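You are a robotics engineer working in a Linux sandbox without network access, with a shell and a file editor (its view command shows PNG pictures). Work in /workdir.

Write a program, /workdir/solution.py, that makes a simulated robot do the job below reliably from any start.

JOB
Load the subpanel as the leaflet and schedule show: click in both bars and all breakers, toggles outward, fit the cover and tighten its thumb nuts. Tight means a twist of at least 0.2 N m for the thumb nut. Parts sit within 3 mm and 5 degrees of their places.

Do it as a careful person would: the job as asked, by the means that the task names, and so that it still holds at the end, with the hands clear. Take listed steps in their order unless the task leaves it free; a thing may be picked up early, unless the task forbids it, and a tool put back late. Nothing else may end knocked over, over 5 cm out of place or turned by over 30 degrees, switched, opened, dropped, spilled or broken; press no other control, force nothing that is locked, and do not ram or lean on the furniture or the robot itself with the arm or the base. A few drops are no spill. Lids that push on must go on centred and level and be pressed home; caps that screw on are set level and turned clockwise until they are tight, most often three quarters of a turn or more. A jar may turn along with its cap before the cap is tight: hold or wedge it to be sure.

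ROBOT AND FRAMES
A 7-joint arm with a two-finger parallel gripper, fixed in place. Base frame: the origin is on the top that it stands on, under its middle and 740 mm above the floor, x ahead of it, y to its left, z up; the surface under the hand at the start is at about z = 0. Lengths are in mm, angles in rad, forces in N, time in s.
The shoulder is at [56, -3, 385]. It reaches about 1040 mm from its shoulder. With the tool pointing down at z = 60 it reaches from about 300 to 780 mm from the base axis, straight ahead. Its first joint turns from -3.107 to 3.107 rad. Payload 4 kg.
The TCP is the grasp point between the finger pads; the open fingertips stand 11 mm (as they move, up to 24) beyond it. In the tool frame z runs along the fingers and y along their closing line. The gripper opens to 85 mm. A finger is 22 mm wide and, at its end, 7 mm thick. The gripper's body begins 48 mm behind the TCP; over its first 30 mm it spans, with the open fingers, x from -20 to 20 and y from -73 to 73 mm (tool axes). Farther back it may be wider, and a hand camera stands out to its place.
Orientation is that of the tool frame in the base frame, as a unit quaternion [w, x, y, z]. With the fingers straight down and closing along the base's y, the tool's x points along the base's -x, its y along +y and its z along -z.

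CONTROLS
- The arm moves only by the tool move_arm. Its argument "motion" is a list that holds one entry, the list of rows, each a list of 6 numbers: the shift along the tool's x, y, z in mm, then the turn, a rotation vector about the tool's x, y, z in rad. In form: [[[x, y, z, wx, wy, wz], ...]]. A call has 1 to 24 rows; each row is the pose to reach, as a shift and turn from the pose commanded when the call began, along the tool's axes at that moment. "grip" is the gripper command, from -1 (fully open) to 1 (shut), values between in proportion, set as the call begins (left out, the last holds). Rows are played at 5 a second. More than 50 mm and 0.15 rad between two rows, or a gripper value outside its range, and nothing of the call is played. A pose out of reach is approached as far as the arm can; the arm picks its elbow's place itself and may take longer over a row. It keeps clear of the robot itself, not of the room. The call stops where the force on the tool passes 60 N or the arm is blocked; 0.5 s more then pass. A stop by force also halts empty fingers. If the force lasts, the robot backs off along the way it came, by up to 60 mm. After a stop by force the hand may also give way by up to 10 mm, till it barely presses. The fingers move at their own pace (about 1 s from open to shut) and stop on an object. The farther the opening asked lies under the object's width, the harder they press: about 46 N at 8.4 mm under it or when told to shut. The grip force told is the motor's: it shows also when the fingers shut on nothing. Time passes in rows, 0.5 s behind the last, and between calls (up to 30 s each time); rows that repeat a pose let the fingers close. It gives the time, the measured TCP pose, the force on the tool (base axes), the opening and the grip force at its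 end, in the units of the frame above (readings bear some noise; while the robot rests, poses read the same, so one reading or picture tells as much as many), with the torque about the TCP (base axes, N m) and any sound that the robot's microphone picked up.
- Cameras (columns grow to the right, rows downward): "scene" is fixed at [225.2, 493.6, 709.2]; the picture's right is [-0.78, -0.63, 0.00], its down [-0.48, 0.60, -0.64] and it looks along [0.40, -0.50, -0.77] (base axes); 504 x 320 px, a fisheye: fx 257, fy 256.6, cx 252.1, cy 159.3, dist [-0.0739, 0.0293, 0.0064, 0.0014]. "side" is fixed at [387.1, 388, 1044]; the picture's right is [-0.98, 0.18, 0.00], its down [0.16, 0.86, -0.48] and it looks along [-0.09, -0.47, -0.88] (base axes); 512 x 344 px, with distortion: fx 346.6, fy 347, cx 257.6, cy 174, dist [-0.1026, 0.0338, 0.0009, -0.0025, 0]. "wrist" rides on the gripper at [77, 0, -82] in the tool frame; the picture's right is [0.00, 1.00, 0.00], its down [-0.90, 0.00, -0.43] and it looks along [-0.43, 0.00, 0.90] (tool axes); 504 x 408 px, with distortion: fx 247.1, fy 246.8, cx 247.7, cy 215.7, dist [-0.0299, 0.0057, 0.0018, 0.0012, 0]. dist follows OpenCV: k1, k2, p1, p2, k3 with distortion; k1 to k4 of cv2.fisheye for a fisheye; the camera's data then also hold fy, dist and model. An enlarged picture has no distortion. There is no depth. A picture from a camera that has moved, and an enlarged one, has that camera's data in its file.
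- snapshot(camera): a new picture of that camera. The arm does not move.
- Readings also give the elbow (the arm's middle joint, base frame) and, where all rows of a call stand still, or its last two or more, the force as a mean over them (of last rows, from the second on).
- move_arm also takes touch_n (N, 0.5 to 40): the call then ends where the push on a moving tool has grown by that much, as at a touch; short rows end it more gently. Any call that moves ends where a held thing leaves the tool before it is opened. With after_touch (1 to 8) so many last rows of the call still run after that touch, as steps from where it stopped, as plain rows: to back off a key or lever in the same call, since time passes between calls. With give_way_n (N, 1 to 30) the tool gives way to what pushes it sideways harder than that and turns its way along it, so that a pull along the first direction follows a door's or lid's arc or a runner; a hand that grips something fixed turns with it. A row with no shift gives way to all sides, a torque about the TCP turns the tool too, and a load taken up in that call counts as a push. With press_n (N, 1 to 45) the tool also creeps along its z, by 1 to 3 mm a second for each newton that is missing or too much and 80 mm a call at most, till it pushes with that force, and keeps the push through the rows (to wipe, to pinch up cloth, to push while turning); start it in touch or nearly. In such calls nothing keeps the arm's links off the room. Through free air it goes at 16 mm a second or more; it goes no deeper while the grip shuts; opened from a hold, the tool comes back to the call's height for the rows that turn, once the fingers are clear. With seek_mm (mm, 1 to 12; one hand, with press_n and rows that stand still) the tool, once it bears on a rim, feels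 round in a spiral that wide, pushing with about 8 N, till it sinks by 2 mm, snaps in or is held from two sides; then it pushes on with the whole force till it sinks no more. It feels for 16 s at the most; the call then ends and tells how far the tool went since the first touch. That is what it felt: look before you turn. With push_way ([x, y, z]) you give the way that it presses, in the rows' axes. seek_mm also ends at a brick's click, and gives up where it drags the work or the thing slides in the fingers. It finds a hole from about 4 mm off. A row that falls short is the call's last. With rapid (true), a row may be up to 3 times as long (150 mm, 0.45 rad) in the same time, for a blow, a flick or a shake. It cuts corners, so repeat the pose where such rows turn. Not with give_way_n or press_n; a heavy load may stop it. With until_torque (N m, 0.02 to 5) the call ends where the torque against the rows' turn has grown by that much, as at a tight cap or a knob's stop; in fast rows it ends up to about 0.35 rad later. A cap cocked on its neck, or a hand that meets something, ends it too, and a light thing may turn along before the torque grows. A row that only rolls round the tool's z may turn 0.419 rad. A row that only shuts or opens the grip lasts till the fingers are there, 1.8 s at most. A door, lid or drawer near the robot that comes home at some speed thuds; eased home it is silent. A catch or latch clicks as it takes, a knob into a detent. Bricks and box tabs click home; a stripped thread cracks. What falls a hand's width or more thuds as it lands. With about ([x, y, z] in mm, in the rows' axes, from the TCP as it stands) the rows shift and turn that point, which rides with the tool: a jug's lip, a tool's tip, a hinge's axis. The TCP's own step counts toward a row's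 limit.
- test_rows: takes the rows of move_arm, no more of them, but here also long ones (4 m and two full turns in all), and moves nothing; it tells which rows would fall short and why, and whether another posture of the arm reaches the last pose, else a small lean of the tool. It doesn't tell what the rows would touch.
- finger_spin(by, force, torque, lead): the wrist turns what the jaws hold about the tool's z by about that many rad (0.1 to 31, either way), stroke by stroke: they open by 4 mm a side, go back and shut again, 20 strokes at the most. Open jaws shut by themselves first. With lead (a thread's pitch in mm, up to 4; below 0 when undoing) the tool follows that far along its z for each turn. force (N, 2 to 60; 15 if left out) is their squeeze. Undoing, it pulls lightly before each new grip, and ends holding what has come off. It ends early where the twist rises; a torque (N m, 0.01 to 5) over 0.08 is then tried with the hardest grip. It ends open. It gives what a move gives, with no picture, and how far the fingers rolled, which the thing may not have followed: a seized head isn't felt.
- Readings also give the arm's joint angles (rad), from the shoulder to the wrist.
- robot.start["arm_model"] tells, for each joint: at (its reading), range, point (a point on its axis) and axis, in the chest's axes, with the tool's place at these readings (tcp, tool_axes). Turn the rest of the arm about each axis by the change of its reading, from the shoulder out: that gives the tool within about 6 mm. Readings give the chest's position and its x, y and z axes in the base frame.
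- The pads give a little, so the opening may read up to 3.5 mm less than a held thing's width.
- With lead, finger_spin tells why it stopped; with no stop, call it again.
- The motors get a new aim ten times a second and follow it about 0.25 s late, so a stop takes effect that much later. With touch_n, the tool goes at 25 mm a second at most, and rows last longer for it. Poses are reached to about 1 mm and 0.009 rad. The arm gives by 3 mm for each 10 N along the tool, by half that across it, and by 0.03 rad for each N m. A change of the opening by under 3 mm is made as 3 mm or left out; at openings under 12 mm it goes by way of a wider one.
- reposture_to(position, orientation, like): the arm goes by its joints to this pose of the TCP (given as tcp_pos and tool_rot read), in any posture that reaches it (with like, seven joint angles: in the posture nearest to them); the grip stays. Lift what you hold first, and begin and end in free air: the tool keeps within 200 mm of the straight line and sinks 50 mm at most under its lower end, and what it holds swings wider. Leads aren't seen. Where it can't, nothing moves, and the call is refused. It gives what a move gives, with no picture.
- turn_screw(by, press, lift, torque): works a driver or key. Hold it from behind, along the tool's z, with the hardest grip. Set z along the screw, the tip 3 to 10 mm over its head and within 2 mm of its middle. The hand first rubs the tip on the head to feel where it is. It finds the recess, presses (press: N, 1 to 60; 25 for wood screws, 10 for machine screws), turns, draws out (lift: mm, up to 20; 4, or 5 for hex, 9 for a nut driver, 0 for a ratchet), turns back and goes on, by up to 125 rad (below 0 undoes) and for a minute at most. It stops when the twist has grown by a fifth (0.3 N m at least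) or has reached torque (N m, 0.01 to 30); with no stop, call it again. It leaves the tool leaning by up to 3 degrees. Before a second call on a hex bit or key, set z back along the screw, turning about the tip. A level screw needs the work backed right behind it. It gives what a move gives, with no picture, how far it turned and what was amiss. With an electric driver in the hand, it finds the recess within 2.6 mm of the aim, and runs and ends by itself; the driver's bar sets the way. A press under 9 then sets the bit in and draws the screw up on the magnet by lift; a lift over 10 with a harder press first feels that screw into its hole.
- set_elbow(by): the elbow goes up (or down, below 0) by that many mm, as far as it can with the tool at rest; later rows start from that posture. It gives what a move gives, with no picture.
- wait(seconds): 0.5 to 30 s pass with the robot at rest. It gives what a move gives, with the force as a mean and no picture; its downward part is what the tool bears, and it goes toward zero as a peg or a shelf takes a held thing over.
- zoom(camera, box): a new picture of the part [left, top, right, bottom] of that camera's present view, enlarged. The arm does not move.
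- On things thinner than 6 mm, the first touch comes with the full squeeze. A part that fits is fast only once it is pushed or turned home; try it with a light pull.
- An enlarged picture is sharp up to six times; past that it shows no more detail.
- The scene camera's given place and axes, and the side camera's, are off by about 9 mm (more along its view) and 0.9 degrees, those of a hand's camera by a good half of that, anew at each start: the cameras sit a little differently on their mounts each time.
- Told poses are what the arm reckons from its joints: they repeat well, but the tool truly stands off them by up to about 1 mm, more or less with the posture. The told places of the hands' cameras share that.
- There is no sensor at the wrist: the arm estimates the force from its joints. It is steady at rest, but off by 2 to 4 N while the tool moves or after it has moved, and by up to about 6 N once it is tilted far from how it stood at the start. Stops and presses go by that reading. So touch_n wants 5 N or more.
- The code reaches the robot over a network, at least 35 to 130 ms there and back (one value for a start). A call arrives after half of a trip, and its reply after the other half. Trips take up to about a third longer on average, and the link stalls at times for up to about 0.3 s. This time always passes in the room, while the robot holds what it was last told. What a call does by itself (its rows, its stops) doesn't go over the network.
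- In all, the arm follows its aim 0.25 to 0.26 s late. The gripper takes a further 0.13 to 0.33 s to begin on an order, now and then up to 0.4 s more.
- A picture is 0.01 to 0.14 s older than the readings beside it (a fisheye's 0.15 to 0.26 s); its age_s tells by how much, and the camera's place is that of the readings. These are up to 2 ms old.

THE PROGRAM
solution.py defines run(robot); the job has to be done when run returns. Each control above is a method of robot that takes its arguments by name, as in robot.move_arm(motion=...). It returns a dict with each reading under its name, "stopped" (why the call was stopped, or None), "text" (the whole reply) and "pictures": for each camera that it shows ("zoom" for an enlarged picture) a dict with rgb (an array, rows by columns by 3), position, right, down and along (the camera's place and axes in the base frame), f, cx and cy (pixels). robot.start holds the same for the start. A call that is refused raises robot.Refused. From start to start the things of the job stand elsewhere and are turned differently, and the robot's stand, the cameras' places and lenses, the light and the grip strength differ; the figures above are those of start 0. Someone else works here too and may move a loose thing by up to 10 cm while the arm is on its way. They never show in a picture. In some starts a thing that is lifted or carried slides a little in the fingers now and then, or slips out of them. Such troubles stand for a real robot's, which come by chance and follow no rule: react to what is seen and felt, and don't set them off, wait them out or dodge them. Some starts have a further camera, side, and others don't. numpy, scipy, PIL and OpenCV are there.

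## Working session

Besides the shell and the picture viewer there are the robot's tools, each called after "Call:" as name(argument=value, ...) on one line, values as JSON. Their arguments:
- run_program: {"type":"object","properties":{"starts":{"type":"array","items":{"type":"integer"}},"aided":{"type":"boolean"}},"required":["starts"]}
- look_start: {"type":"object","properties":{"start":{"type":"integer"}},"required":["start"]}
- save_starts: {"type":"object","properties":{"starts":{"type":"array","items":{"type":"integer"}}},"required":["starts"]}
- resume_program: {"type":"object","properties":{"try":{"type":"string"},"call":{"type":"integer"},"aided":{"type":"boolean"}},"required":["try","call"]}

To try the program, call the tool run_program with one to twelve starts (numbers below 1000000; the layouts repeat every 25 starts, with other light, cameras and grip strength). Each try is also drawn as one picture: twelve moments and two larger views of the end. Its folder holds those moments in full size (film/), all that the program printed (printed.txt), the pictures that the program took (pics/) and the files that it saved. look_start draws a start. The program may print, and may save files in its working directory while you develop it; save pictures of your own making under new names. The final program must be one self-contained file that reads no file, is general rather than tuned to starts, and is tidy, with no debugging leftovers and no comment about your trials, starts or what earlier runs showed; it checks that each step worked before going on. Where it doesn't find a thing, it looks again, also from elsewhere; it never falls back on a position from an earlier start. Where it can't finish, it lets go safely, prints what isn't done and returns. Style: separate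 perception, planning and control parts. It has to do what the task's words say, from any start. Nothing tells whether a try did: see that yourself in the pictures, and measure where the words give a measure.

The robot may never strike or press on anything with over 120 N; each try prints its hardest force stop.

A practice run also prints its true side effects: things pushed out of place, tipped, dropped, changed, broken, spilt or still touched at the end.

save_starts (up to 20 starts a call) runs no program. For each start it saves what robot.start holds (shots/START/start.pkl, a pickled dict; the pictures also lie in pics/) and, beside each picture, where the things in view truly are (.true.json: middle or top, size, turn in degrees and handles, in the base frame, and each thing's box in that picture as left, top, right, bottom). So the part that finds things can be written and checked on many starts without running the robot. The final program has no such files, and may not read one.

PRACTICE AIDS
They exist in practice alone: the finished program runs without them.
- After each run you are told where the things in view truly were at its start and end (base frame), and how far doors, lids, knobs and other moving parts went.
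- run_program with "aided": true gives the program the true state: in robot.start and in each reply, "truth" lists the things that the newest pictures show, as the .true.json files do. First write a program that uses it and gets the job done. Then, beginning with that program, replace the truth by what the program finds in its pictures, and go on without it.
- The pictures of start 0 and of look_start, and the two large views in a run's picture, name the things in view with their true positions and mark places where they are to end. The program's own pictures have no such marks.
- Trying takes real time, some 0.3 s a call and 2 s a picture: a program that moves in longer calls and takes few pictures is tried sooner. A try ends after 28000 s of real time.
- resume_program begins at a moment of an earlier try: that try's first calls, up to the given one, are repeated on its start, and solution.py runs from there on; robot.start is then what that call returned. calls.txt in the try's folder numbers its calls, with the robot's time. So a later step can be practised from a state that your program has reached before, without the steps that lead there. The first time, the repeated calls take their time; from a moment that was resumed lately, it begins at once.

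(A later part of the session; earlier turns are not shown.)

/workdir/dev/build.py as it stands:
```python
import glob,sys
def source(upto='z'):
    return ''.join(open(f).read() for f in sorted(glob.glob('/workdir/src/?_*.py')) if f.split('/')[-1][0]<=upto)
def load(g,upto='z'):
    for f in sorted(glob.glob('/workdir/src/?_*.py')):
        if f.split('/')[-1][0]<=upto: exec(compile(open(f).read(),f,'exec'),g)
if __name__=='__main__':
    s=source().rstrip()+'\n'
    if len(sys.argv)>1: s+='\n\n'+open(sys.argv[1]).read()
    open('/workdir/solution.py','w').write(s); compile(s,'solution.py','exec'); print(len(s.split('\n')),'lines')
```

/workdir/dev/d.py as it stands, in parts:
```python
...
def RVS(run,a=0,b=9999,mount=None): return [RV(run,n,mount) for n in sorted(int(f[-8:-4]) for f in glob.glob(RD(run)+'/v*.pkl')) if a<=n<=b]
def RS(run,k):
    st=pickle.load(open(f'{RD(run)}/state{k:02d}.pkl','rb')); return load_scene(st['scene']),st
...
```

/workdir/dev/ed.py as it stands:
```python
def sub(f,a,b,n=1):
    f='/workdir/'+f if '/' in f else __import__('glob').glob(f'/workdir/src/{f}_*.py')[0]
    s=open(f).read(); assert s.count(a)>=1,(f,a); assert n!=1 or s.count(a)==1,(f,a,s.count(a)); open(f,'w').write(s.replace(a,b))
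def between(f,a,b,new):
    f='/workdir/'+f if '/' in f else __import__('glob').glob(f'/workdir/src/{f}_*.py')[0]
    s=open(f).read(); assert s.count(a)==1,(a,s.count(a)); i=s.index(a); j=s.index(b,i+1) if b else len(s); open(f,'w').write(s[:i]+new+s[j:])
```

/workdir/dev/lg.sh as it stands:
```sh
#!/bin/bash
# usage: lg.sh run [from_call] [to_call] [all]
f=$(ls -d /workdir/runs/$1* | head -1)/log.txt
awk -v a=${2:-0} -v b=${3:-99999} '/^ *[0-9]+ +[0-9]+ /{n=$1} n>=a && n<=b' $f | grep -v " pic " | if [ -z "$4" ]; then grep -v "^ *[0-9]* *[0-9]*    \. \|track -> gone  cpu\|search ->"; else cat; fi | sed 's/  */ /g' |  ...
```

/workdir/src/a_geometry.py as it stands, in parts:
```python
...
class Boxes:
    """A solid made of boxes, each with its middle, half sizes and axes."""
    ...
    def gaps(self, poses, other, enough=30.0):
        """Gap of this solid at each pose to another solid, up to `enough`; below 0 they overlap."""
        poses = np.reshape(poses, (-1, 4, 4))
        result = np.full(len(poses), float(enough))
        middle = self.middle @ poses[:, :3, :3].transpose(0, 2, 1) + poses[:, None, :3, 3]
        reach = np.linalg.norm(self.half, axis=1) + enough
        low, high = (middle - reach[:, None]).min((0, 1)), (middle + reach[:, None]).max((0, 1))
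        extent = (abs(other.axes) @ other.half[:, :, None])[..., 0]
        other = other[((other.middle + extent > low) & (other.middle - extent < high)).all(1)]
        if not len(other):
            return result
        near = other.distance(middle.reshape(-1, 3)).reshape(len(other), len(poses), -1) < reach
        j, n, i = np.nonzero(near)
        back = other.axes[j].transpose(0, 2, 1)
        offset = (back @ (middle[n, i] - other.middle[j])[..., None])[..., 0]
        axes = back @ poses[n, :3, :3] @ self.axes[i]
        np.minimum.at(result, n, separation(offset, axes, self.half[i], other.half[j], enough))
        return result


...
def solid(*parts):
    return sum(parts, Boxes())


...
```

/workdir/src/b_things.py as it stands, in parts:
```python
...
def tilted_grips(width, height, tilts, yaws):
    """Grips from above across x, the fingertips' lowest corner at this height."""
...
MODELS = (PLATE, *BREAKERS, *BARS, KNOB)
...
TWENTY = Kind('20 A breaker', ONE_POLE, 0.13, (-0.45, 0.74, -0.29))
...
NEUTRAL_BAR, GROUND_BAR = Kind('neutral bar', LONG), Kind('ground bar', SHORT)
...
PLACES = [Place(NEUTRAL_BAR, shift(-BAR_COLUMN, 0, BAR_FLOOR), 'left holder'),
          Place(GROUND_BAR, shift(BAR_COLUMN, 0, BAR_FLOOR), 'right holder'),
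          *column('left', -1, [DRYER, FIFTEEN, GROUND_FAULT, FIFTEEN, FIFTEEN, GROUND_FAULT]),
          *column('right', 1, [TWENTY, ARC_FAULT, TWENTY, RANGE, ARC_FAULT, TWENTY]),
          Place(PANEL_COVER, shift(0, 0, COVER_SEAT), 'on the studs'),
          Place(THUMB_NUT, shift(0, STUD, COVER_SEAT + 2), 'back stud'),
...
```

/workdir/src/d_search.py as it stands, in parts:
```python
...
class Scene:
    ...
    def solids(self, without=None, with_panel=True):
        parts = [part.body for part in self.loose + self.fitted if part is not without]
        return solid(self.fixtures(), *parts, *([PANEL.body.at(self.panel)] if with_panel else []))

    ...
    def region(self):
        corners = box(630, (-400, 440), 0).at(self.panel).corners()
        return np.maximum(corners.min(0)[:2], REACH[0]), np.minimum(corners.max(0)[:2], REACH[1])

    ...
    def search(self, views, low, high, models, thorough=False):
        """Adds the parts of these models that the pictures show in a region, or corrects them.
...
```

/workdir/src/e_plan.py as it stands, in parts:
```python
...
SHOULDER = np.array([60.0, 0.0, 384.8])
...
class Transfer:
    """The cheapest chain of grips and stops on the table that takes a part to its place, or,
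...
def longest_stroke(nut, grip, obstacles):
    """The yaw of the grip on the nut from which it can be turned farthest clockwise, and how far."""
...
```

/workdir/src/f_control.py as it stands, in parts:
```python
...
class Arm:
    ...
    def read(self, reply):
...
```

```bash
cd /workdir; ls runs/031_start46 | grep -v "^v0"; tail -3 runs/031_start46/calls.txt | cut -c1-200; cat runs/031_start46/printed.txt | tail -5; tail -8 runs/031_start46/log.txt | cut -c1-200; echo; tail -22 runs/031_start3/log.txt | sed 's/  */ /g' | cut -c1-210
```

```text
calls.txt
film
film.png
log.txt
pics
printed.txt
solution.py
state00.pkl
state01.pkl
163 322.4 s move_arm
164 323.5 s move_arm
165 324.7 s move_arm
 161    318    in_hand s=0.79 seen=0.67 w=201 [ 0.3  0.8 -0.1  0.1 -0.   0. ] 
 161    318 carry -> place=False tilt=45 cpu=0.7
 161    318 set_down 
 162    320    . 1 p [ 488.6 -129.8   84.7] F [-2.3  1.1 -3.1] Tz 0.01 op 17.9 q [-0.2  1.3 -0.1  0.9  0.2  1.7  0.1] el 489
 163    322    . 10 touch_n=8 p [ 489.4 -130.2   59.6] F [-2.4  0.6 -1.6] Tz 0.07 op 17.9 q [-0.2  1.4 -0.1  0.9  0.2  1.7  0.1] el 468 stopped in row 10: touch
 163    322 let_go snaps=1 pops=0
 164    324    . 1 grip=0.29 p [ 489.4 -130.2   59.6] F [-2.1  0.5 -1.7] Tz 0.04 op 30.0 q [-0.2  1.4 -0.1  0.9  0.2  1.7  0.1] el 468
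 165    325    . 3 p [ 513.6 -129.8   84.6] F [-2.5  1.4 -2.5] Tz -0.13 op 30.0 q [-0.2  1.4 -0.1  0.7  0.2  1.8  0.2] el 461

1330 2242 . 8 p [186.8 55.3 96.2] F [-0.6 -0.1 -2.2] Tz 0.01 op 36.8 q [ 1.2 0.9 -0. 2.4 0.7 0.5 -0.3] el 640 stops so far: 2
1331 2242 . 1 p [185.7 54.7 96.4] F [-0.1 -0.1 -2.7] Tz -0.03 op 36.8 q [ 1.2 0.9 -0. 2.4 0.7 0.5 -0.3] el 640 stops so far: 2
1332 2243 . 1 p [185.4 56. 97.4] F [-0.8 -0.7 -3.3] Tz 0.06 op 36.8 q [ 1.2 0.9 -0. 2.4 0.7 0.5 -0.2] el 642 stops so far: 2
1333 2245 . 1 grip=1.0 p [184.4 55.6 97.7] F [-3.6 -0.2 -2.6] Tz 0.02 op 26.7 q [ 1.2 0.9 -0. 2.4 0.7 0.5 -0.2] el 642 stops so far: 2
1334 2247 . 8 until_torque=0.3 p [193.7 52.7 97.5] F [-0.6 1.5 -2.2] Tz -0.21 op 24.8 q [ 0.6 0.9 -0.1 2.2 0.3 0.7 -0.1] el 645 stops so far: 2 stopped in row 8: the torque grew by the amount asked; the command
1335 2248 . 2 p [194.6 52.2 97.3] F [-4. 6. 0.4] Tz 0.58 op 25.2 q [ 0.5 0.9 -0.1 2.2 0.3 0.7 -0.1] el 647 stops so far: 2
1336 2249 . 2 p [195.2 51.5 97.7] F [-6.4 5.1 2.5] Tz 0.53 op 25.2 q [ 0.5 0.9 -0.1 2.2 0.2 0.7 -0.1] el 647 stops so far: 2
1336 2249 twist -> False len=60 od=False z=97.7 cpu=0.0
1337 2250 . 1 grip=0.13 p [195.5 51.7 97.6] F [-0.1 1. -2.1] Tz -0.01 op 37.2 q [ 0.5 0.9 -0.1 2.2 0.2 0.8 -0.1] el 647 stops so far: 2
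1338 2252 . 8 p [187.5 55.4 95.2] F [-0.8 0.5 -2.8] Tz -0.01 op 37.2 q [ 1.2 0.9 -0. 2.4 0.7 0.5 -0.3] el 638 stops so far: 2
1339 2253 . 1 p [184.8 54.4 96.8] F [ 0. 0.2 -2.2] Tz -0.14 op 37.2 q [ 1.2 0.9 -0. 2.4 0.7 0.5 -0.2] el 640 stops so far: 2
1340 2254 . 1 p [185.6 56.2 96.8] F [-0.7 0.7 -2.1] Tz -0.11 op 37.2 q [ 1.2 0.9 -0. 2.4 0.7 0.5 -0.2] el 642 stops so far: 2
1341 2255 . 1 grip=1.0 p [184.2 56. 96.9] F [-3.2 1. 0.1] Tz -0.27 op 26.5 q [ 1.2 0.9 -0. 2.4 0.7 0.5 -0.2] el 642 stops so far: 2
1342 2256 . 8 until_torque=0.3 p [187.2 57.1 97.1] F [-2.8 0.4 -2.2] Tz -0.35 op 25.2 q [ 1. 0.9 -0.1 2.4 0.6 0.6 -0.2] el 644 stops so far: 2 stopped in row 4: the torque grew by the amount asked; the commande
1343 2258 . 2 p [188.7 56.6 97.4] F [-3.5 3.6 1.2] Tz 0.63 op 25.6 q [ 0.9 0.9 -0.1 2.3 0.5 0.6 -0.1] el 647 stops so far: 2
1343 2258 REFUSED move_arm row 1 steps farther than a row can; nothing moved
1343 2258 SETBACK move_arm was refused: row 1 steps farther than a row can; nothing moved
1343 2258 PRINT Stopped: move_arm was refused: row 1 steps farther than a row can; nothing moved. Not done: thumb nut (front stud)
1344 2259 . 13 p [231.8 103.8 159. ] F [-0.3 0.8 -1.5] Tz -0.05 op 0.0 q [ 0.8 0.6 -0.1 2.2 0.4 0.8 -0. ] el 728 stops so far: 2 stopped in row 5: the held thing left the tool; the commanded pose is now the mea
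1344 2259 SETBACK the arm was held up on its way: stopped in row 5: the held thing left the tool; the commanded pose is now the measured one
1345 2262 . 9 touch_n=15 p [231.8 104.2 199.9] F [ 0.3 0.7 -2. ] Tz -0.28 op 0.0 q [ 0.7 0.5 -0.2 2.2 0.3 0.9 0. ] el 754 stops so far: 2
1345 2262 PRINT step 16 t=2262 real=2505
```

```bash
cd /workdir; free -m; nproc; dmesg 2>/dev/null | tail -5; cat > dev/t_mem.py <<'E'
from d import *
import resource
sc,st=RS('031_start46',1); p=[p for p in sc.loose if p.kind is GROUND_BAR][0]
print(resource.getrusage(0).ru_maxrss//1024); t=time.time(); tr=Transfer(sc,p,PLACES[1]); print(resource.getrusage(0).ru_maxrss//1024,time.time()-t,len(tr.poses))
p=[p for p in sc.loose if p.kind is TWENTY][0]; t=time.time(); tr=Transfer(sc,p,PLACES[8]); print(resource.getrusage(0).ru_maxrss//1024,time.time()-t,len(tr.poses))
vs=[v for v in RVS('031_start46',0,RS('031_start46',0)[1]['calls'],st['mount']) if 'dist' in v.d]; t=time.time(); sc.search(vs,*sc.region(),MODELS); print(resource.getrusage(0).ru_maxrss//1024,time.time()-t,len(vs))
E
python dev/t_mem.py; grep -n "stops so far: [12]" runs/031_start3/log.txt | awk -F'stops so far: ' '!s[substr($2,1,1)]++' | sed 's/  */ /g' | cut -c1-330;  grep -n "stops so far" runs/031_start5/log.txt | awk -F'stops so far: ' '!s[substr($2,1,1)]++' | sed 's/  */ /g' | cut -c1-330
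```

```text
               total        used        free      shared  buff/cache   available
Mem:            3984         312        3726          13         139        3671
Swap:              0           0           0
2
98
1380 2.7575275897979736 302
1380 1.1980290412902832 181
1380 4.964392423629761 25
560: 385 720 . 1 p [156.6 502.1 63.9] F [-6. -2.9 -0.4] Tz 0.45 op 42.0 q [ 1.9 1.5 -0.1 1.3 1.2 1.6 -2.8] el 424 stops so far: 1 stopped in row 1: the arm was blocked (arm near the robot's body); the commanded pose is now the measured one
563: 388 723 . 3 p [156.7 502.1 63.8] F [-6.6 -3.1 -0.6] Tz 0.45 op 54.0 q [ 1.9 1.5 -0.1 1.3 1.2 1.6 -2.8] el 424 stops so far: 2 stopped in row 1: the arm was blocked (arm near the robot's body); the commanded pose is now the measured one
```

```bash
cd /workdir; cat > dev/t_truth.py <<'E'
import pickle,glob,sys,numpy as np
for run in sys.argv[2:]:
    last=None; ln=0
    for f in sorted(glob.glob(f'/workdir/runs/{run}/v*.pkl')):
        d=pickle.load(open(f,'rb')); T=[t for t in d['truth'] or [] if t['name']==sys.argv[1]]
        if not T: continue
        t=T[0]; p=np.r_[t['centre'][:2],t['yaw']]
        if last is None or abs(p-last).max()>1.5: print(run,ln,f[-8:-4],d['step'],p); last=p
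        ln=f[-8:-4]
E
python dev/t_truth.py subpanel 031_start3 031_start5 031_start49; python - <<'E'
exec(open('/workdir/dev/ed.py').read())
sub('a','''        result = np.full(len(poses), float(enough))
''','''        if len(poses) > 200:
            return np.concatenate([self.gaps(poses[k:k + 200], other, enough) for k in range(0, len(poses), 200)])
        result = np.full(len(poses), float(enough))
''')
E
python dev/t_mem.py
```

```text
031_start3 0 0003 None [293.  42. -91.]
031_start5 0 0003 None [310. 100. -90.]
031_start49 0 0004 None [275. 141. -87.]
99
188 0.8316631317138672 302
188 0.5339822769165039 181
234 4.867004156112671 25
```

```bash
cd /workdir; for r in 3 5; do echo == $r; grep "fit install" runs/031_start$r/log.txt | sed 's/  */ /g' | cut -c1-100; done; python - <<'E'
import pickle,glob
fs=sorted(glob.glob('/workdir/runs/031_start5/v*.pkl'))
for f in fs[::25]:
    d=pickle.load(open(f,'rb')); print(f[-8:-4],[(t['name'][:6],t['centre']) for t in d['truth'] or []][:3])
E
```

```text
== 3
 131 281 fit install s=0.73 seen=0.31 [ 0.2 0.2 0.1 -0. -0. -0. ]
 198 404 fit install s=0.76 seen=0.31 [ 0.1 0.5 -0. -0. 0. 0. ]
 224 448 fit install s=0.72 seen=0.34 [-0.1 -0.4 -0.1 -0. -0. 0. ]
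 280 542 fit install s=0.73 seen=0.23 [ 0.1 -0. 0.2 -0. -0. 0. ]
 306 582 fit install s=0.72 seen=0.20 [ 0.2 0.2 0.1 -0. -0. 0. ]
 349 657 fit install s=0.75 seen=0.19 [ 0.1 -0. 0.2 -0. -0. -0. ]
 401 751 fit install s=0.74 seen=0.17 [ 0.1 -0.2 -0.1 -0. -0. -0. ]
 494 917 fit install s=0.68 seen=0.14 [-0.1 0.2 -0.3 -0. -0. -0. ]
 533 984 fit install s=0.69 seen=0.24 [-0.3 0.1 0.2 -0.1 -0. 0.1]
 574 1059 fit install s=0.68 seen=0.16 [ 0. -0. -0.1 -0. -0. 0. ]
 634 1172 fit install s=0.67 seen=0.13 [ 0. -0.2 -0. -0. 0. 0.1]
 660 1215 fit install s=0.69 seen=0.12 [ 0. 0.4 -0.1 -0. 0. -0.1]
 714 1308 fit install s=0.72 seen=0.09 [ 0. -0.1 -0.3 0. -0. 0. ]
 768 1407 fit install s=0.68 seen=0.07 [ 0.1 -0.2 -0.3 0. -0. 0.1]
 791 1444 fit install s=0.61 seen=0.18 [-0.2 0.6 0.2 0. 0. -0.1]
 840 1497 fit install s=0.61 seen=0.08 [ 0.4 0.1 0.5 0. -0. 0.1]
1029 1819 fit install s=0.62 seen=0.05 [-0.2 -0.6 -0. 0. -0. 0.1]
1101 1895 fit install s=0.63 seen=0.05 [-0.4 -0.5 -0. 0. -0. 0.1]
== 5
 114 255 fit install s=0.68 seen=0.36 [ 0.4 -0.8 0.8 -0. -0.1 0.1]
 178 369 fit install s=0.63 seen=0.30 [ 0.1 1.6 -0.5 0.1 -0.1 -0. ]
 250 459 fit install s=0.68 seen=0.30 [-0.1 1.8 -0.6 0.1 -0.1 -0.2]
 274 498 fit install s=0.63 seen=0.30 [-1. -1.3 -0.1 0. -0. 0. ]
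 311 568 fit install s=0.63 seen=0.26 [ 0.5 -0.2 0.2 0. -0. 0. ]
 379 685 fit install s=0.66 seen=0.22 [ 0.5 -0. 0.1 0. -0.1 -0. ]
 432 783 fit install s=0.64 seen=0.20 [-0.2 -0.1 0.1 0. -0.1 0. ]
 473 857 fit install s=0.68 seen=0.18 [ 0.4 0.2 0.3 0. -0.1 -0.1]
 551 1004 fit install s=0.68 seen=0.15 [ 0.4 0.1 0.3 -0. -0. -0.1]
 573 1043 fit install s=0.69 seen=0.25 [-0.7 0.7 -0.6 0.1 -0.1 0.1]
 617 1124 fit install s=0.64 seen=0.17 [-0.7 0.1 -0.1 0. -0. -0. ]
 752 1372 fit install s=0.63 seen=0.12 [ 0.4 0.2 -0.2 -0. -0. -0.1]
 778 1419 fit install s=0.66 seen=0.12 [ 0.9 -0.3 -0.3 0. -0.1 0.1]
 848 1509 fit install s=0.63 seen=0.11 [ 0.6 -0.2 -0.3 0. -0. 0.2]
 909 1626 fit install s=0.67 seen=0.10 [ 0.6 0.1 -0.1 0. -0.1 -0.1]
1037 1853 fit install s=0.63 seen=0.07 [ 0.3 -0. -0. -0. -0. -0. ]
1064 1895 fit install s=0.58 seen=0.17 [-1.4 -0.3 0.5 0.1 -0. 0.1]
1088 1930 fit install s=0.64 seen=0.06 [-0.6 0. -0.1 -0. -0. 0. ]
1327 2322 fit install s=0.54 seen=0.06 [ 3.1 -0.5 -0.1 0. -0. -0.2]
0000 []
0069 [('subpan', [310.0, 100.0, 42.0]), ('panel ', [207.0, -243.0, 9.0]), ('neutra', [451.0, -183.0, 7.0])]
0262 [('subpan', [310.0, 100.0, 42.0]), ('panel ', [207.0, -243.0, 9.0]), ('neutra', [310.0, 213.0, 47.0])]
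0403 [('subpan', [310.0, 100.0, 42.0]), ('panel ', [207.0, -243.0, 9.0]), ('neutra', [310.0, 213.0, 47.0])]
0566 [('subpan', [310.0, 100.0, 42.0]), ('panel ', [207.0, -243.0, 9.0]), ('neutra', [310.0, 213.0, 47.0])]
0711 [('subpan', [310.0, 100.0, 42.0]), ('panel ', [207.0, -243.0, 9.0]), ('neutra', [310.0, 213.0, 47.0])]
0901 [('subpan', [310.0, 100.0, 42.0]), ('panel ', [207.0, -243.0, 9.0]), ('neutra', [310.0, 213.0, 47.0])]
0994 [('subpan', [310.0, 100.0, 42.0]), ('panel ', [207.0, -243.0, 9.0]), ('neutra', [310.0, 213.0, 47.0])]
```

```bash
cd /workdir; dev/lg.sh 031_start5 1060 1480 | grep -v "^<" | awk '{printf "%s | ", $0; if (NR%3==0) print ""}' | sed 's/cpu=[0-9.]*//g' | cut -c1-260; W=150 dev/lg.sh 031_start5 1327 1372 all | sed 's/stopped in row/sir/; s/: the torque.*/ TQ/' 
```

```text
1062 1889 pick_up -> w=16 tilt=10  | 1064 1895 in_hand s=0.79 seen=0.28 w=941 [ 0. -0.1 -0.1 -0.1 0. -0.5]  | 1064 1895 carry -> place=True tilt=10  | 
1064 1895 install  | 1064 1895 fit install s=0.58 seen=0.17 [-1.4 -0.3 0.5 0.1 -0. 0.1] | 1070 1904 let_go snaps=14 pops=0 | 
1073 1908 fill ===== 15 thumb nut back stud | 1073 1908 inspect <thumb nut [ 448 -297 7] +z s=0.65 g=1.6> | 1076 1911 inspect -> <thumb nut [ 448 -295 7] +z s=0.55 g=0.2>  | 
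1076 1911 pick_up <thumb nut [ 448 -295 7] +z s=0.55 g=0.2> | 1080 1919 fit take s=0.48 seen=0.89 [ 0.7 0.6 0.5 0. -0. -0. ] | 1086 1927 pick_up -> w=25 tilt=0  | 
1088 1930 in_hand s=0.58 seen=0.61 w=76 [ 1.2 0.4 -0.7 0. -0. 0. ]  | 1088 1930 carry -> place=True tilt=0  | 1088 1930 install  | 
1088 1930 fit install s=0.64 seen=0.06 [-0.6 0. -0.1 -0. -0. 0. ] | 1128 1969 let_go snaps=14 pops=0 | 1143 1992 twist -> False len=190 od=False z=103.3  | 
1150 2008 twist -> False len=190 od=False z=102.8  | 1158 2026 twist -> False len=190 od=False z=102.1  | 1167 2044 twist -> False len=190 od=False z=102.9  | 
1177 2064 twist -> False len=190 od=False z=100.9  | 1184 2080 twist -> False len=190 od=False z=101.1  | 1191 2096 twist -> False len=190 od=False z=100.1  | 
1199 2113 twist -> False len=190 od=False z=99.8  | 1207 2131 twist -> False len=190 od=False z=98.7  | 1214 2149 twist -> False len=190 od=False z=98.7  | 
1221 2166 twist -> False len=190 od=False z=98.7  | 1229 2184 twist -> False len=190 od=False z=97.2  | 1236 2201 twist -> False len=190 od=False z=97.0  | 
1267 2238 twist -> False len=190 od=True z=97.0  | 1298 2276 twist -> False len=190 od=True z=97.9  | 1310 2293 twist -> True len=190 od=True z=97.5  | 
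1312 2296 fill ===== 16 thumb nut front stud | 1312 2296 inspect <thumb nut [ 590 -306 7] +z s=0.52 g=1.2> | 1316 2303 inspect -> <thumb nut [ 589 -304 7] +z s=0.49 g=0.2>  | 
1316 2303 pick_up <thumb nut [ 589 -304 7] +z s=0.49 g=0.2> | 1318 2307 fit take s=0.58 seen=0.89 [ 0.1 0.3 1.4 -0. 0.1 0. ] | 1324 2316 pick_up -> w=25 tilt=20  | 
1327 2322 in_hand s=0.51 seen=0.68 w=60 [ 1.4 0.9 1. -0. 0.1 0. ]  | 1327 2322 carry -> place=True tilt=20  | 1327 2322 install  | 
1327 2322 fit install s=0.54 seen=0.06 [ 3.1 -0.5 -0.1 0. -0. -0.2] | 1339 2334 let_go snaps=14 pops=0 | 1346 2351 twist -> False len=130 od=False z=102.4  | 
1351 2364 twist -> False len=130 od=False z=103.2  | 1356 2376 twist -> False len=130 od=False z=102.4  | 1361 2389 twist -> False len=130 od=False z=102.1  | 
1375 2408 twist -> False len=130 od=False z=101.1  | 1381 2422 twist -> False len=130 od=False z=101.0  | 1394 2441 twist -> False len=130 od=False z=101.4  | 
1401 2457 twist -> False len=130 od=False z=101.0  | 1406 2469 twist -> False len=130 od=False z=100.0  | 1411 2480 twist -> False len=130 od=False z=99.8  | 
1425 2500 twist -> False len=130 od=False z=99.2  | 1433 2515 twist -> False len=130 od=False z=99.4  | 1439 2529 twist -> False len=130 od=False z=98.6  | 
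1444 2541 twist -> False len=130 od=False z=98.7  | 1449 2553 twist -> False len=130 od=False z=97.9  | 1463 2573 twist -> False len=130 od=False z=98.0  | 
1470 2586 REFUSED move_arm row 1 steps farther than a row can; nothing moved | 1470 2586 SETBACK move_arm was refused: row 1 steps farther than a row can; nothing moved | 1470 2586 PRINT Stopped: move_arm was refused: row 1 steps farther than a row can; nothin
1471 2588 SETBACK the arm was held up on its way: stopped in row 7: the held thing left the tool; the commanded pose is now the measured one | 1472 2589 PRINT step 16 t=2589 real=2995 | 
1327 2322 in_hand s=0.51 seen=0.68 w=60 [ 1.4 0.9 1. -0. 0.1 0. ] 
1327 2322 carry -> place=True tilt=20 cpu=0.4
1327 2322 install 
1327 2322 fit install s=0.54 seen=0.06 [ 3.1 -0.5 -0.1 0. -0. -0.2]
1328 2324 . 2 p [208. 99.5 113.6] F [-1.2 -1. 0.5] Tz 0.02 op 26.4 q [ 0.3 0.7 -0.1 2.4 -0.2 0.4 -0.2] el 717
1329 2324 . 1 p [207.7 99.5 114.4] F [-2.1 -1. -0.4] Tz -0.11 op 26.4 q [ 0.3 0.7 -0.1 2.4 -0.2 0.4 -0.3] el 718
1330 2326 . 8 touch_n=8.0 p [208. 99.4 113.3] F [-1.2 -0.8 0.4] Tz -0.11 op 26.4 q [ 0.3 0.7 -0.1 2.4 -0.2 0.4 -0.2] el 717 sir 2: touch
1331 2327 . 1 p [207.7 100.2 114.7] F [-0.3 -0.8 1.1] Tz -0.27 op 26.4 q [ 0.3 0.7 -0.1 2.4 -0.2 0.4 -0.3] el 719
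1332 2327 . 1 p [207.4 99.1 114.6] F [-0.9 0. 0.6] Tz -0.04 op 26.4 q [ 0.3 0.7 -0.1 2.4 -0.1 0.4 -0.2] el 718
1333 2328 . 8 touch_n=8.0 p [207.4 98.9 113.3] F [-1.7 0.1 1.6] Tz -0.06 op 26.4 q [ 0.3 0.7 -0.1 2.4 -0.2 0.4 -0.2] el 717 sir 2: touch
1334 2329 . 1 p [207. 99.1 114.4] F [-1.1 -1.4 -0.1] Tz -0.13 op 26.4 q [ 0.3 0.7 -0.1 2.4 -0.2 0.4 -0.2] el 718
1335 2330 . 1 p [207.7 100.6 114.2] F [-1.8 -1.9 -0.3] Tz -0.28 op 26.4 q [ 0.3 0.7 -0.1 2.4 -0.2 0.4 -0.2] el 717
1336 2331 . 1 p [208.6 100.2 114.8] F [-2.6 -1.9 -0.4] Tz -0.34 op 26.4 q [ 0.3 0.7 -0.1 2.4 -0.2 0.4 -0.3] el 719
1337 2332 . 1 p [208.6 100.3 114.8] F [-2.6 -1.8 -0.4] Tz -0.33 op 26.4 q [ 0.3 0.7 -0.1 2.4 -0.2 0.4 -0.3] el 719
1338 2333 . 1 p [208. 100.3 113.8] F [-0.8 -1.2 0.8] Tz -0.22 op 26.4 q [ 0.3 0.7 -0.1 2.4 -0.2 0.4 -0.2] el 718
1339 2334 . 7 touch_n=8.0 p [208.4 100.2 103.6] F [-1.9 -0.2 2.9] Tz -0.01 op 25.1 q [ 0.3 0.7 -0.1 2.4 -0.2 0.3 -0.2] el 707 sir 6: touch
1339 2334 let_go snaps=14 pops=0
1340 2336 . 1 grip=0.27 p [208.3 100.2 103.6] F [-2.5 0.1 2.5] Tz -0.03 op 31.3 q [ 0.3 0.7 -0.1 2.4 -0.2 0.3 -0.2] el 707
1341 2337 . 3 p [219.9 100.4 137. ] F [ 1.7 0.1 -1.4] Tz -0.2 op 31.3 q [ 0.3 0.6 -0.1 2.4 -0.1 0.5 -0.2] el 737
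1342 2340 . 13 p [194.1 109.9 130.5] F [-0.6 -2.7 0. ] Tz -0.13 op 31.3 q [ 0.8 0.7 -0.1 2.4 0.4 0.6 -0.2] el 719
1343 2343 . 12 p [192.5 129.9 126.1] F [ 0.2 -0.3 -0.8] Tz 0.07 op 31.3 q [ 1.2 0.8 -0.2 2.3 0.7 0.7 -0.1] el 690
1344 2345 . 3 p [199.7 111.1 103.7] F [-1.7 2.5 1. ] Tz 0.11 op 31.3 q [ 1.2 0.8 -0.1 2.4 0.8 0.6 -0.2] el 670
1345 2346 . 1 grip=1.0 p [199. 110.9 102.6] F [-2.8 0. 0. ] Tz -0.03 op 26.7 q [ 1.2 0.8 -0.1 2.4 0.8 0.6 -0.2] el 669
1346 2351 . 17 until_torque=0.3 p [214. 96. 102.4] F [-2.4 -2.4 1.5] Tz 0.07 op 26.7 q [ 0. 0.8 -0.1 2.3 -0.3 0.6 -0.2] el 668
1346 2351 twist -> False len=130 od=False z=102.4 cpu=0.0
1347 2353 . 1 grip=0.13 p [214. 96. 102.4] F [-0.4 0.6 1.2] Tz -0.06 op 36.3 q [ 0. 0.8 -0.1 2.3 -0.3 0.6 -0.2] el 668
1348 2357 . 17 p [199.1 111.4 103.4] F [-2.3 -0.9 0.1] Tz 0.28 op 36.3 q [ 1.2 0.8 -0.1 2.4 0.8 0.6 -0.2] el 669
1349 2358 . 1 p [199.2 111.4 103.3] F [-2.6 -0.7 0.8] Tz 0.25 op 36.3 q [ 1.2 0.8 -0.1 2.4 0.8 0.6 -0.2] el 669
1350 2359 . 1 grip=1.0 p [199. 111.4 103.4] F [-3.4 -1.2 1.3] Tz 0.17 op 26.4 q [ 1.2 0.8 -0.1 2.4 0.8 0.6 -0.2] el 669
1351 2364 . 17 until_torque=0.3 p [214.4 95.8 103.2] F [-2.4 0.1 5.1] Tz 0.04 op 26.4 q [ 0. 0.8 -0.1 2.3 -0.3 0.6 -0.2] el 669
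1351 2364 twist -> False len=130 od=False z=103.2 cpu=0.0
1352 2366 . 1 grip=0.13 p [214.4 95.8 103.1] F [-1.2 2.4 1.1] Tz 0.03 op 37.2 q [ 0. 0.8 -0.1 2.3 -0.3 0.6 -0.2] el 669
1353 2370 . 17 p [199.2 111.2 102.4] F [-0.2 0.7 0.5] Tz -0.05 op 37.2 q [ 1.2 0.8 -0.1 2.4 0.8 0.6 -0.2] el 668
1354 2370 . 1 p [199.2 111.5 102.6] F [-0.5 0.3 0.4] Tz -0.07 op 37.2 q [ 1.2 0.8 -0.1 2.4 0.8 0.6 -0.2] el 668
1355 2372 . 1 grip=1.0 p [198.7 111.2 102.7] F [-3.5 -0.7 0.6] Tz -0.03 op 26.0 q [ 1.2 0.8 -0.1 2.4 0.8 0.6 -0.2] el 668
1356 2376 . 17 until_torque=0.3 p [214.5 95.8 102.4] F [-1.5 0.3 3.8] Tz 0.03 op 24.8 q [ 0. 0.8 -0.1 2.3 -0.3 0.6 -0.2] el 668
1356 2376 twist -> False len=130 od=False z=102.4 cpu=0.0
1357 2378 . 1 grip=0.13 p [214.5 95.8 102.4] F [0.1 1.9 0.5] Tz -0.12 op 36.9 q [ 0. 0.8 -0.1 2.3 -0.3 0.6 -0.2] el 668
1358 2382 . 17 p [199. 111.3 102.3] F [ 1. -0.4 -1.6] Tz -0.13 op 36.9 q [ 1.2 0.8 -0.1 2.4 0.8 0.6 -0.2] el 668
1359 2383 . 1 p [199. 111.8 102.3] F [ 1. -0.3 -1.6] Tz -0.13 op 36.9 q [ 1.2 0.8 -0.1 2.4 0.8 0.6 -0.2] el 669
1360 2385 . 1 grip=1.0 p [198.6 111.3 102.4] F [-1.9 0.8 0.2] Tz -0.04 op 24.8 q [ 1.2 0.8 -0.1 2.4 0.8 0.6 -0.2] el 668
1361 2389 . 17 until_torque=0.3 p [214.6 95.9 102.1] F [-1.2 -2.4 0. ] Tz -0.17 op 24.8 q [ 0. 0.8 -0.1 2.3 -0.3 0.6 -0.2] el 668
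1361 2389 twist -> False len=130 od=False z=102.1 cpu=0.0
1362 2390 . 1 grip=0.13 p [214.8 96.5 101.7] F [-0.5 -0.7 -0.6] Tz -0.26 op 36.9 q [ 0. 0.8 -0.1 2.3 -0.3 0.6 -0.2] el 668
1363 2394 . 17 p [199.1 111.4 102.4] F [-0.1 -0.5 -1. ] Tz -0.01 op 36.9 q [ 1.2 0.8 -0.1 2.4 0.8 0.6 -0.2] el 668
1364 2395 . 1 p [199.2 111.6 101.3] F [ 0. -0.5 0.5] Tz 0.05 op 36.9 q [ 1.2 0.8 -0.1 2.4 0.8 0.6 -0.2] el 667
1365 2396 . 1 grip=1.0 p [199. 111.2 101.4] F [-3. -1. 0.6] Tz -0.07 op 24.8 q [ 1.2 0.8 -0.1 2.4 0.8 0.6 -0.2] el 667
1366 2398 . 17 until_torque=0.3 p [205.7 111.5 101.2] F [-4.2 -0.7 -0.9] Tz 0.26 op 24.8 q [ 0.9 0.8 -0.1 2.2 0.4 0.7 -0.1] el 666 sir 5: t
1367 2399 . 2 p [207.2 111.1 101.3] F [-6.3 0.9 -1.2] Tz 0.34 op 24.8 q [ 0.8 0.8 -0.1 2.2 0.4 0.8 -0.1] el 665
1368 2400 . 2 p [208.8 110.4 101.4] F [-3.9 1.3 1.1] Tz 0.0 op 24.8 q [ 0.7 0.8 -0.1 2.2 0.3 0.8 -0.1] el 664
1369 2401 . 2 p [210.2 109.4 101.2] F [-4.2 1.8 -1.9] Tz 0.24 op 24.8 q [ 0.7 0.8 -0.1 2.2 0.3 0.8 -0.1] el 664
1370 2402 . 2 p [211.2 108.4 101.3] F [-3.9 0.8 1.3] Tz 0.01 op 24.8 q [ 0.6 0.8 -0.1 2.1 0.2 0.8 -0.1] el 664
1371 2404 . 2 p [212.2 107.3 101.4] F [-3.2 -1.1 -0.7] Tz -0.08 op 24.8 q [ 0.5 0.8 -0.1 2.1 0.1 0.8 -0.1] el 663
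1372 2404 . 2 p [213.2 106.1 101.2] F [-1.6 -0.4 0.3] Tz 0.11 op 24.8 q [ 0.5 0.8 -0.1 2.1 0.1 0.8 -0.1] el 663
```

```bash
cd /workdir; cat > dev/nuts.sh <<'E'
for d in /workdir/runs/$1_*; do awk -v d=$(basename $d) '/===== 1[56]/{if(n)printf " [%d x %s = %.1f %s %ds]",n,len,n*len/360,last,t-t0; n=0; t0=$2} /twist ->/{n++; split($6,a,"="); len=a[2]; last=$5; t=$2} BEGIN{printf "%s",d} END{if(n)printf " [%d x %s = %.1f %s %ds]",n,len,n*len/360,last,t-t0; print ""}' $d/log.txt; done
E
bash dev/nuts.sh 031; cat > dev/t_nut2.py <<'E'
from d import *
for run in ['031_start36','031_start3','031_start5','031_start49']:
    sc,st=RS(run,16); sc.loose=[]
    for pl in PLACES[-2:]:
        nut=sc.panel@pl.pose; obs=solid(sc.solids(without=sc.fitted[-1]) if pl is PLACES[-2] else sc.solids()); out=[]
        for h in (3.5,6):
          for tilt in range(0,46,5):
            g=tilted_grips(25,h,[tilt],[0]); out.append(f"{tilt}:"+'/'.join(str(longest_stroke(nut,x,obs)[1]) for x in g))
          out.append('\n     ')
        g=tilted_grips(25,3.5,[20],[0]); fr='/'.join(str(longest_stroke(nut,x,Boxes())[1]) for x in g)
        print(run,pl.where,round(np.linalg.norm(nut[:2,3]-SHOULDER[:2])),'free20',fr,'\n     ',*out[:-1])
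E
python dev/t_nut2.py
```

```text
031_start2 [25 x 100 = 6.9 True 358s] [17 x 130 = 6.1 True 335s]
031_start29
031_start3 [25 x 100 = 6.9 True 316s] [38 x 60 = 6.3 False 452s]
031_start35 [25 x 100 = 6.9 True 293s] [33 x 70 = 6.4 True 369s]
031_start36 [25 x 90 = 6.2 True 295s]
031_start46
031_start49 [12 x 200 = 6.7 True 248s] [20 x 110 = 6.1 True 462s]
031_start5 [16 x 190 = 8.4 True 385s] [16 x 130 = 5.8 False 277s]
031_start36 back stud 407 free20 90/260 
      0:20/20 5:70/80 10:80/100 15:70/100 20:60/100 25:60/100 30:50/100 35:40/50 40:50/80 45:40/70 
      0:310/310 5:300/320 10:300/320 15:110/290 20:90/260 25:90/250 30:70/240 35:60/90 40:50/80 45:40/70
031_start36 front stud 193 free20 0/140 
      0:0/0 5:0/0 10:0/0 15:0/20 20:0/40 25:0/50 30:0/170 35:0/190 40:0/60 45:0/70 
      0:0/0 5:0/0 10:0/10 15:0/100 20:0/140 25:0/160 30:0/170 35:0/190 40:0/200 45:0/70
031_start3 back stud 343 free20 70/230 
      0:20/20 5:70/80 10:70/100 15:60/100 20:50/100 25:30/100 30:20/100 35:0/100 40:0/240 45:0/240 
      0:310/310 5:300/310 10:100/280 15:80/240 20:70/240 25:50/230 30:30/230 35:0/230 40:0/240 45:0/240
031_start3 front stud 134 free20 0/0 
      0:0/0 5:0/0 10:0/0 15:0/0 20:0/0 25:0/30 30:0/120 35:0/160 40:0/60 45:0/60 
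      0:0/0 5:0/0 10:0/0 15:0/0 20:0/0 25:0/80 30:0/120 35:0/160 40:0/170 45:0/60
031_start5 back stud 371 free20 80/250 
      0:20/20 5:70/80 10:80/100 15:80/100 20:70/100 25:60/100 30:50/100 35:40/100 40:20/240 45:0/110 
      0:310/310 5:300/310 10:130/310 15:100/270 20:80/250 25:60/240 30:50/230 35:40/230 40:20/240 45:0/110
031_start5 front stud 176 free20 0/110 
      0:0/0 5:0/0 10:0/0 15:0/40 20:0/60 25:0/80 30:0/150 35:0/160 40:0/70 45:0/70 
      0:0/0 5:0/0 10:0/0 15:0/60 20:0/110 25:0/140 30:0/160 35:0/160 40:0/170 45:0/70
031_start49 back stud 354 free20 70/240 
      0:20/20 5:70/80 10:80/100 15:80/100 20:70/100 25:50/100 30:30/100 35:10/100 40:0/240 45:0/240 
      0:310/310 5:300/310 10:110/290 15:90/250 20:80/240 25:60/240 30:40/240 35:20/240 40:0/240 45:0/240
031_start49 front stud 175 free20 0/110 
      0:0/0 5:0/0 10:0/0 15:0/50 20:0/70 25:0/80 30:0/140 35:0/150 40:0/50 45:0/40 
      0:0/0 5:0/0 10:0/0 15:0/60 20:0/110 25:0/140 30:0/160 35:0/160 40:0/160 45:0/50
```

```bash
cd /workdir; cat > dev/low.sh <<'E'
# touches within install steps
for d in /workdir/runs/$1_*; do awk -v d=$(basename $d) '/=====/{k=$5} / install $/{on=1; n=0} /touch_n=8/{if(on)n++} /let_go snaps|SETBACK/{if(on){ if(n!=1||/SETBACK/) printf " %s:%d%s@%s",k,n,(/SETBACK/?"!":""),$1}; on=0} BEGIN{printf "%s",d} END{print ""}' $d/log.txt; done
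E
bash dev/low.sh 031; W=100 dev/lg.sh 031_start5 1088 1128 all | grep "touch_n"; W=100 dev/lg.sh 031_start3 1029 1105 all | grep "touch_n\|in_hand\|install"
```

```text
031_start2 15:7@773 16:3@982
031_start29 1:2@205
031_start3 14:6@824 15:7@872 16:9!@1082 16:3@1115
031_start35 15:2@784 16:8@987
031_start36 9:2@723 15:5@1014
031_start46
031_start49 15:2@776
031_start5 1:9!@230 11:9!@827 15:8@1128 16:3@1339
1093 1936 . 7 touch_n=8.0 p [417.5 100.8 110.2] F [ 0.7 -0.1 1.5] Tz 0.03 op 24.8 q [ 0.1 0.7 -0.3 2
1096 1939 . 8 touch_n=8.0 p [416.8 101.4 110.4] F [-0.2 -1. 1.7] Tz -0.11 op 24.8 q [ 0.1 0.7 -0.3 2
1102 1944 . 7 touch_n=8.0 p [418.1 100.3 110.4] F [0.2 0.3 0.3] Tz 0.09 op 24.8 q [ 0.1 0.7 -0.3 2.1
1108 1950 . 8 touch_n=8.0 p [416.5 100.4 110.2] F [-1.3 -0.1 1.1] Tz 0.17 op 24.8 q [ 0.1 0.7 -0.3 2
1114 1956 . 8 touch_n=8.0 p [418.9 101.9 110.1] F [-2.5 1. 0.9] Tz -0.07 op 24.8 q [ 0.1 0.7 -0.3 2.
1117 1959 . 8 touch_n=8.0 p [415.6 100.9 110.3] F [-1.3 0.9 1.5] Tz -0.1 op 24.8 q [ 0.1 0.7 -0.3 2.
1123 1964 . 8 touch_n=8.0 p [418.4 103.2 112.6] F [-0.5 -3.1 0. ] Tz -0.06 op 24.8 q [ 0.1 0.7 -0.3 
1128 1969 . 7 touch_n=8.0 p [417.3 98.7 102.7] F [ 0.8 -1.9 0.6] Tz 0.13 op 24.8 q [ 0.1 0.7 -0.3 2.
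1029 1819 in_hand s=0.65 seen=0.66 w=83 [ 0.5 1.8 0.2 -0. 0. -0. ] 
1029 1819 install 
1029 1819 fit install s=0.62 seen=0.05 [-0.2 -0.6 -0. 0. -0. 0.1]
1034 1823 . 8 touch_n=8.0 p [193. 39.8 113.9] F [-0.6 1.4 -1.1] Tz 0.1 op 25.2 q [-0. 0.7 0.2 2.5 -0
1040 1828 . 8 touch_n=8.0 p [191.2 40.3 113.1] F [-0.2 2. -0.9] Tz 0.26 op 25.2 q [-0. 0.7 0.2 2.5 -
1046 1834 . 8 touch_n=8.0 p [194.1 39.4 107.3] F [-1.2 0.1 -1. ] Tz 0.1 op 25.2 q [-0. 0.8 0.2 2.5 -
1052 1839 . 7 touch_n=8.0 p [192.5 39. 113.1] F [ 0.8 2.1 -0.9] Tz 0.11 op 25.2 q [-0. 0.7 0.2 2.5 -
1056 1842 . 7 touch_n=8.0 p [193.9 39.4 107.5] F [ 2.1 2.3 -0.9] Tz 0.11 op 25.2 q [-0. 0.8 0.2 2.5 
1062 1848 . 8 touch_n=8.0 p [191.2 38.9 113.5] F [-0.5 2.1 -0.5] Tz 0.03 op 25.2 q [-0. 0.7 0.2 2.5 
1068 1853 . 8 touch_n=8.0 p [192.8 40.8 113. ] F [ 0.7 1.2 -0.4] Tz 0.17 op 25.2 q [-0. 0.7 0.2 2.5 
1074 1858 . 8 touch_n=8.0 p [193.5 37.4 114.2] F [-0.8 1.1 -0.8] Tz 0.02 op 25.2 q [-0. 0.7 0.2 2.5 
1080 1863 . 7 touch_n=8.0 p [193.8 39.9 107.5] F [-0.1 0.3 -0.2] Tz 0.07 op 25.2 q [-0. 0.8 0.2 2.5 
1085 1872 in_hand s=0.48 seen=0.65 w=55 [-0.1 -4.8 1.2 0. -0. 0. ] 
1087 1876 . 11 touch_n=8 p [398.9 332.1 31.2] F [-0.3 1.3 -1.2] Tz -0.09 op 24.8 q [1. 1.2 0. 1.2 0.
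1096 1888 . 7 touch_n=12 p [408.9 328.5 30. ] F [ 0.5 1.9 -0.8] Tz 0.04 op 36.8 q [ 0.7 1.3 0. 1.1 -
1101 1895 in_hand s=0.64 seen=0.76 w=93 [ 1.3 0.6 0.2 -0. 0. -0. ] 
1101 1895 install 
1101 1895 fit install s=0.63 seen=0.05 [-0.4 -0.5 -0. 0. -0. 0.1]
1103 1897 . 8 touch_n=8.0 p [193.3 39.5 113.6] F [-0.1 1.3 -0.9] Tz 0.05 op 26.7 q [-0.1 0.7 0.1 2.4
```

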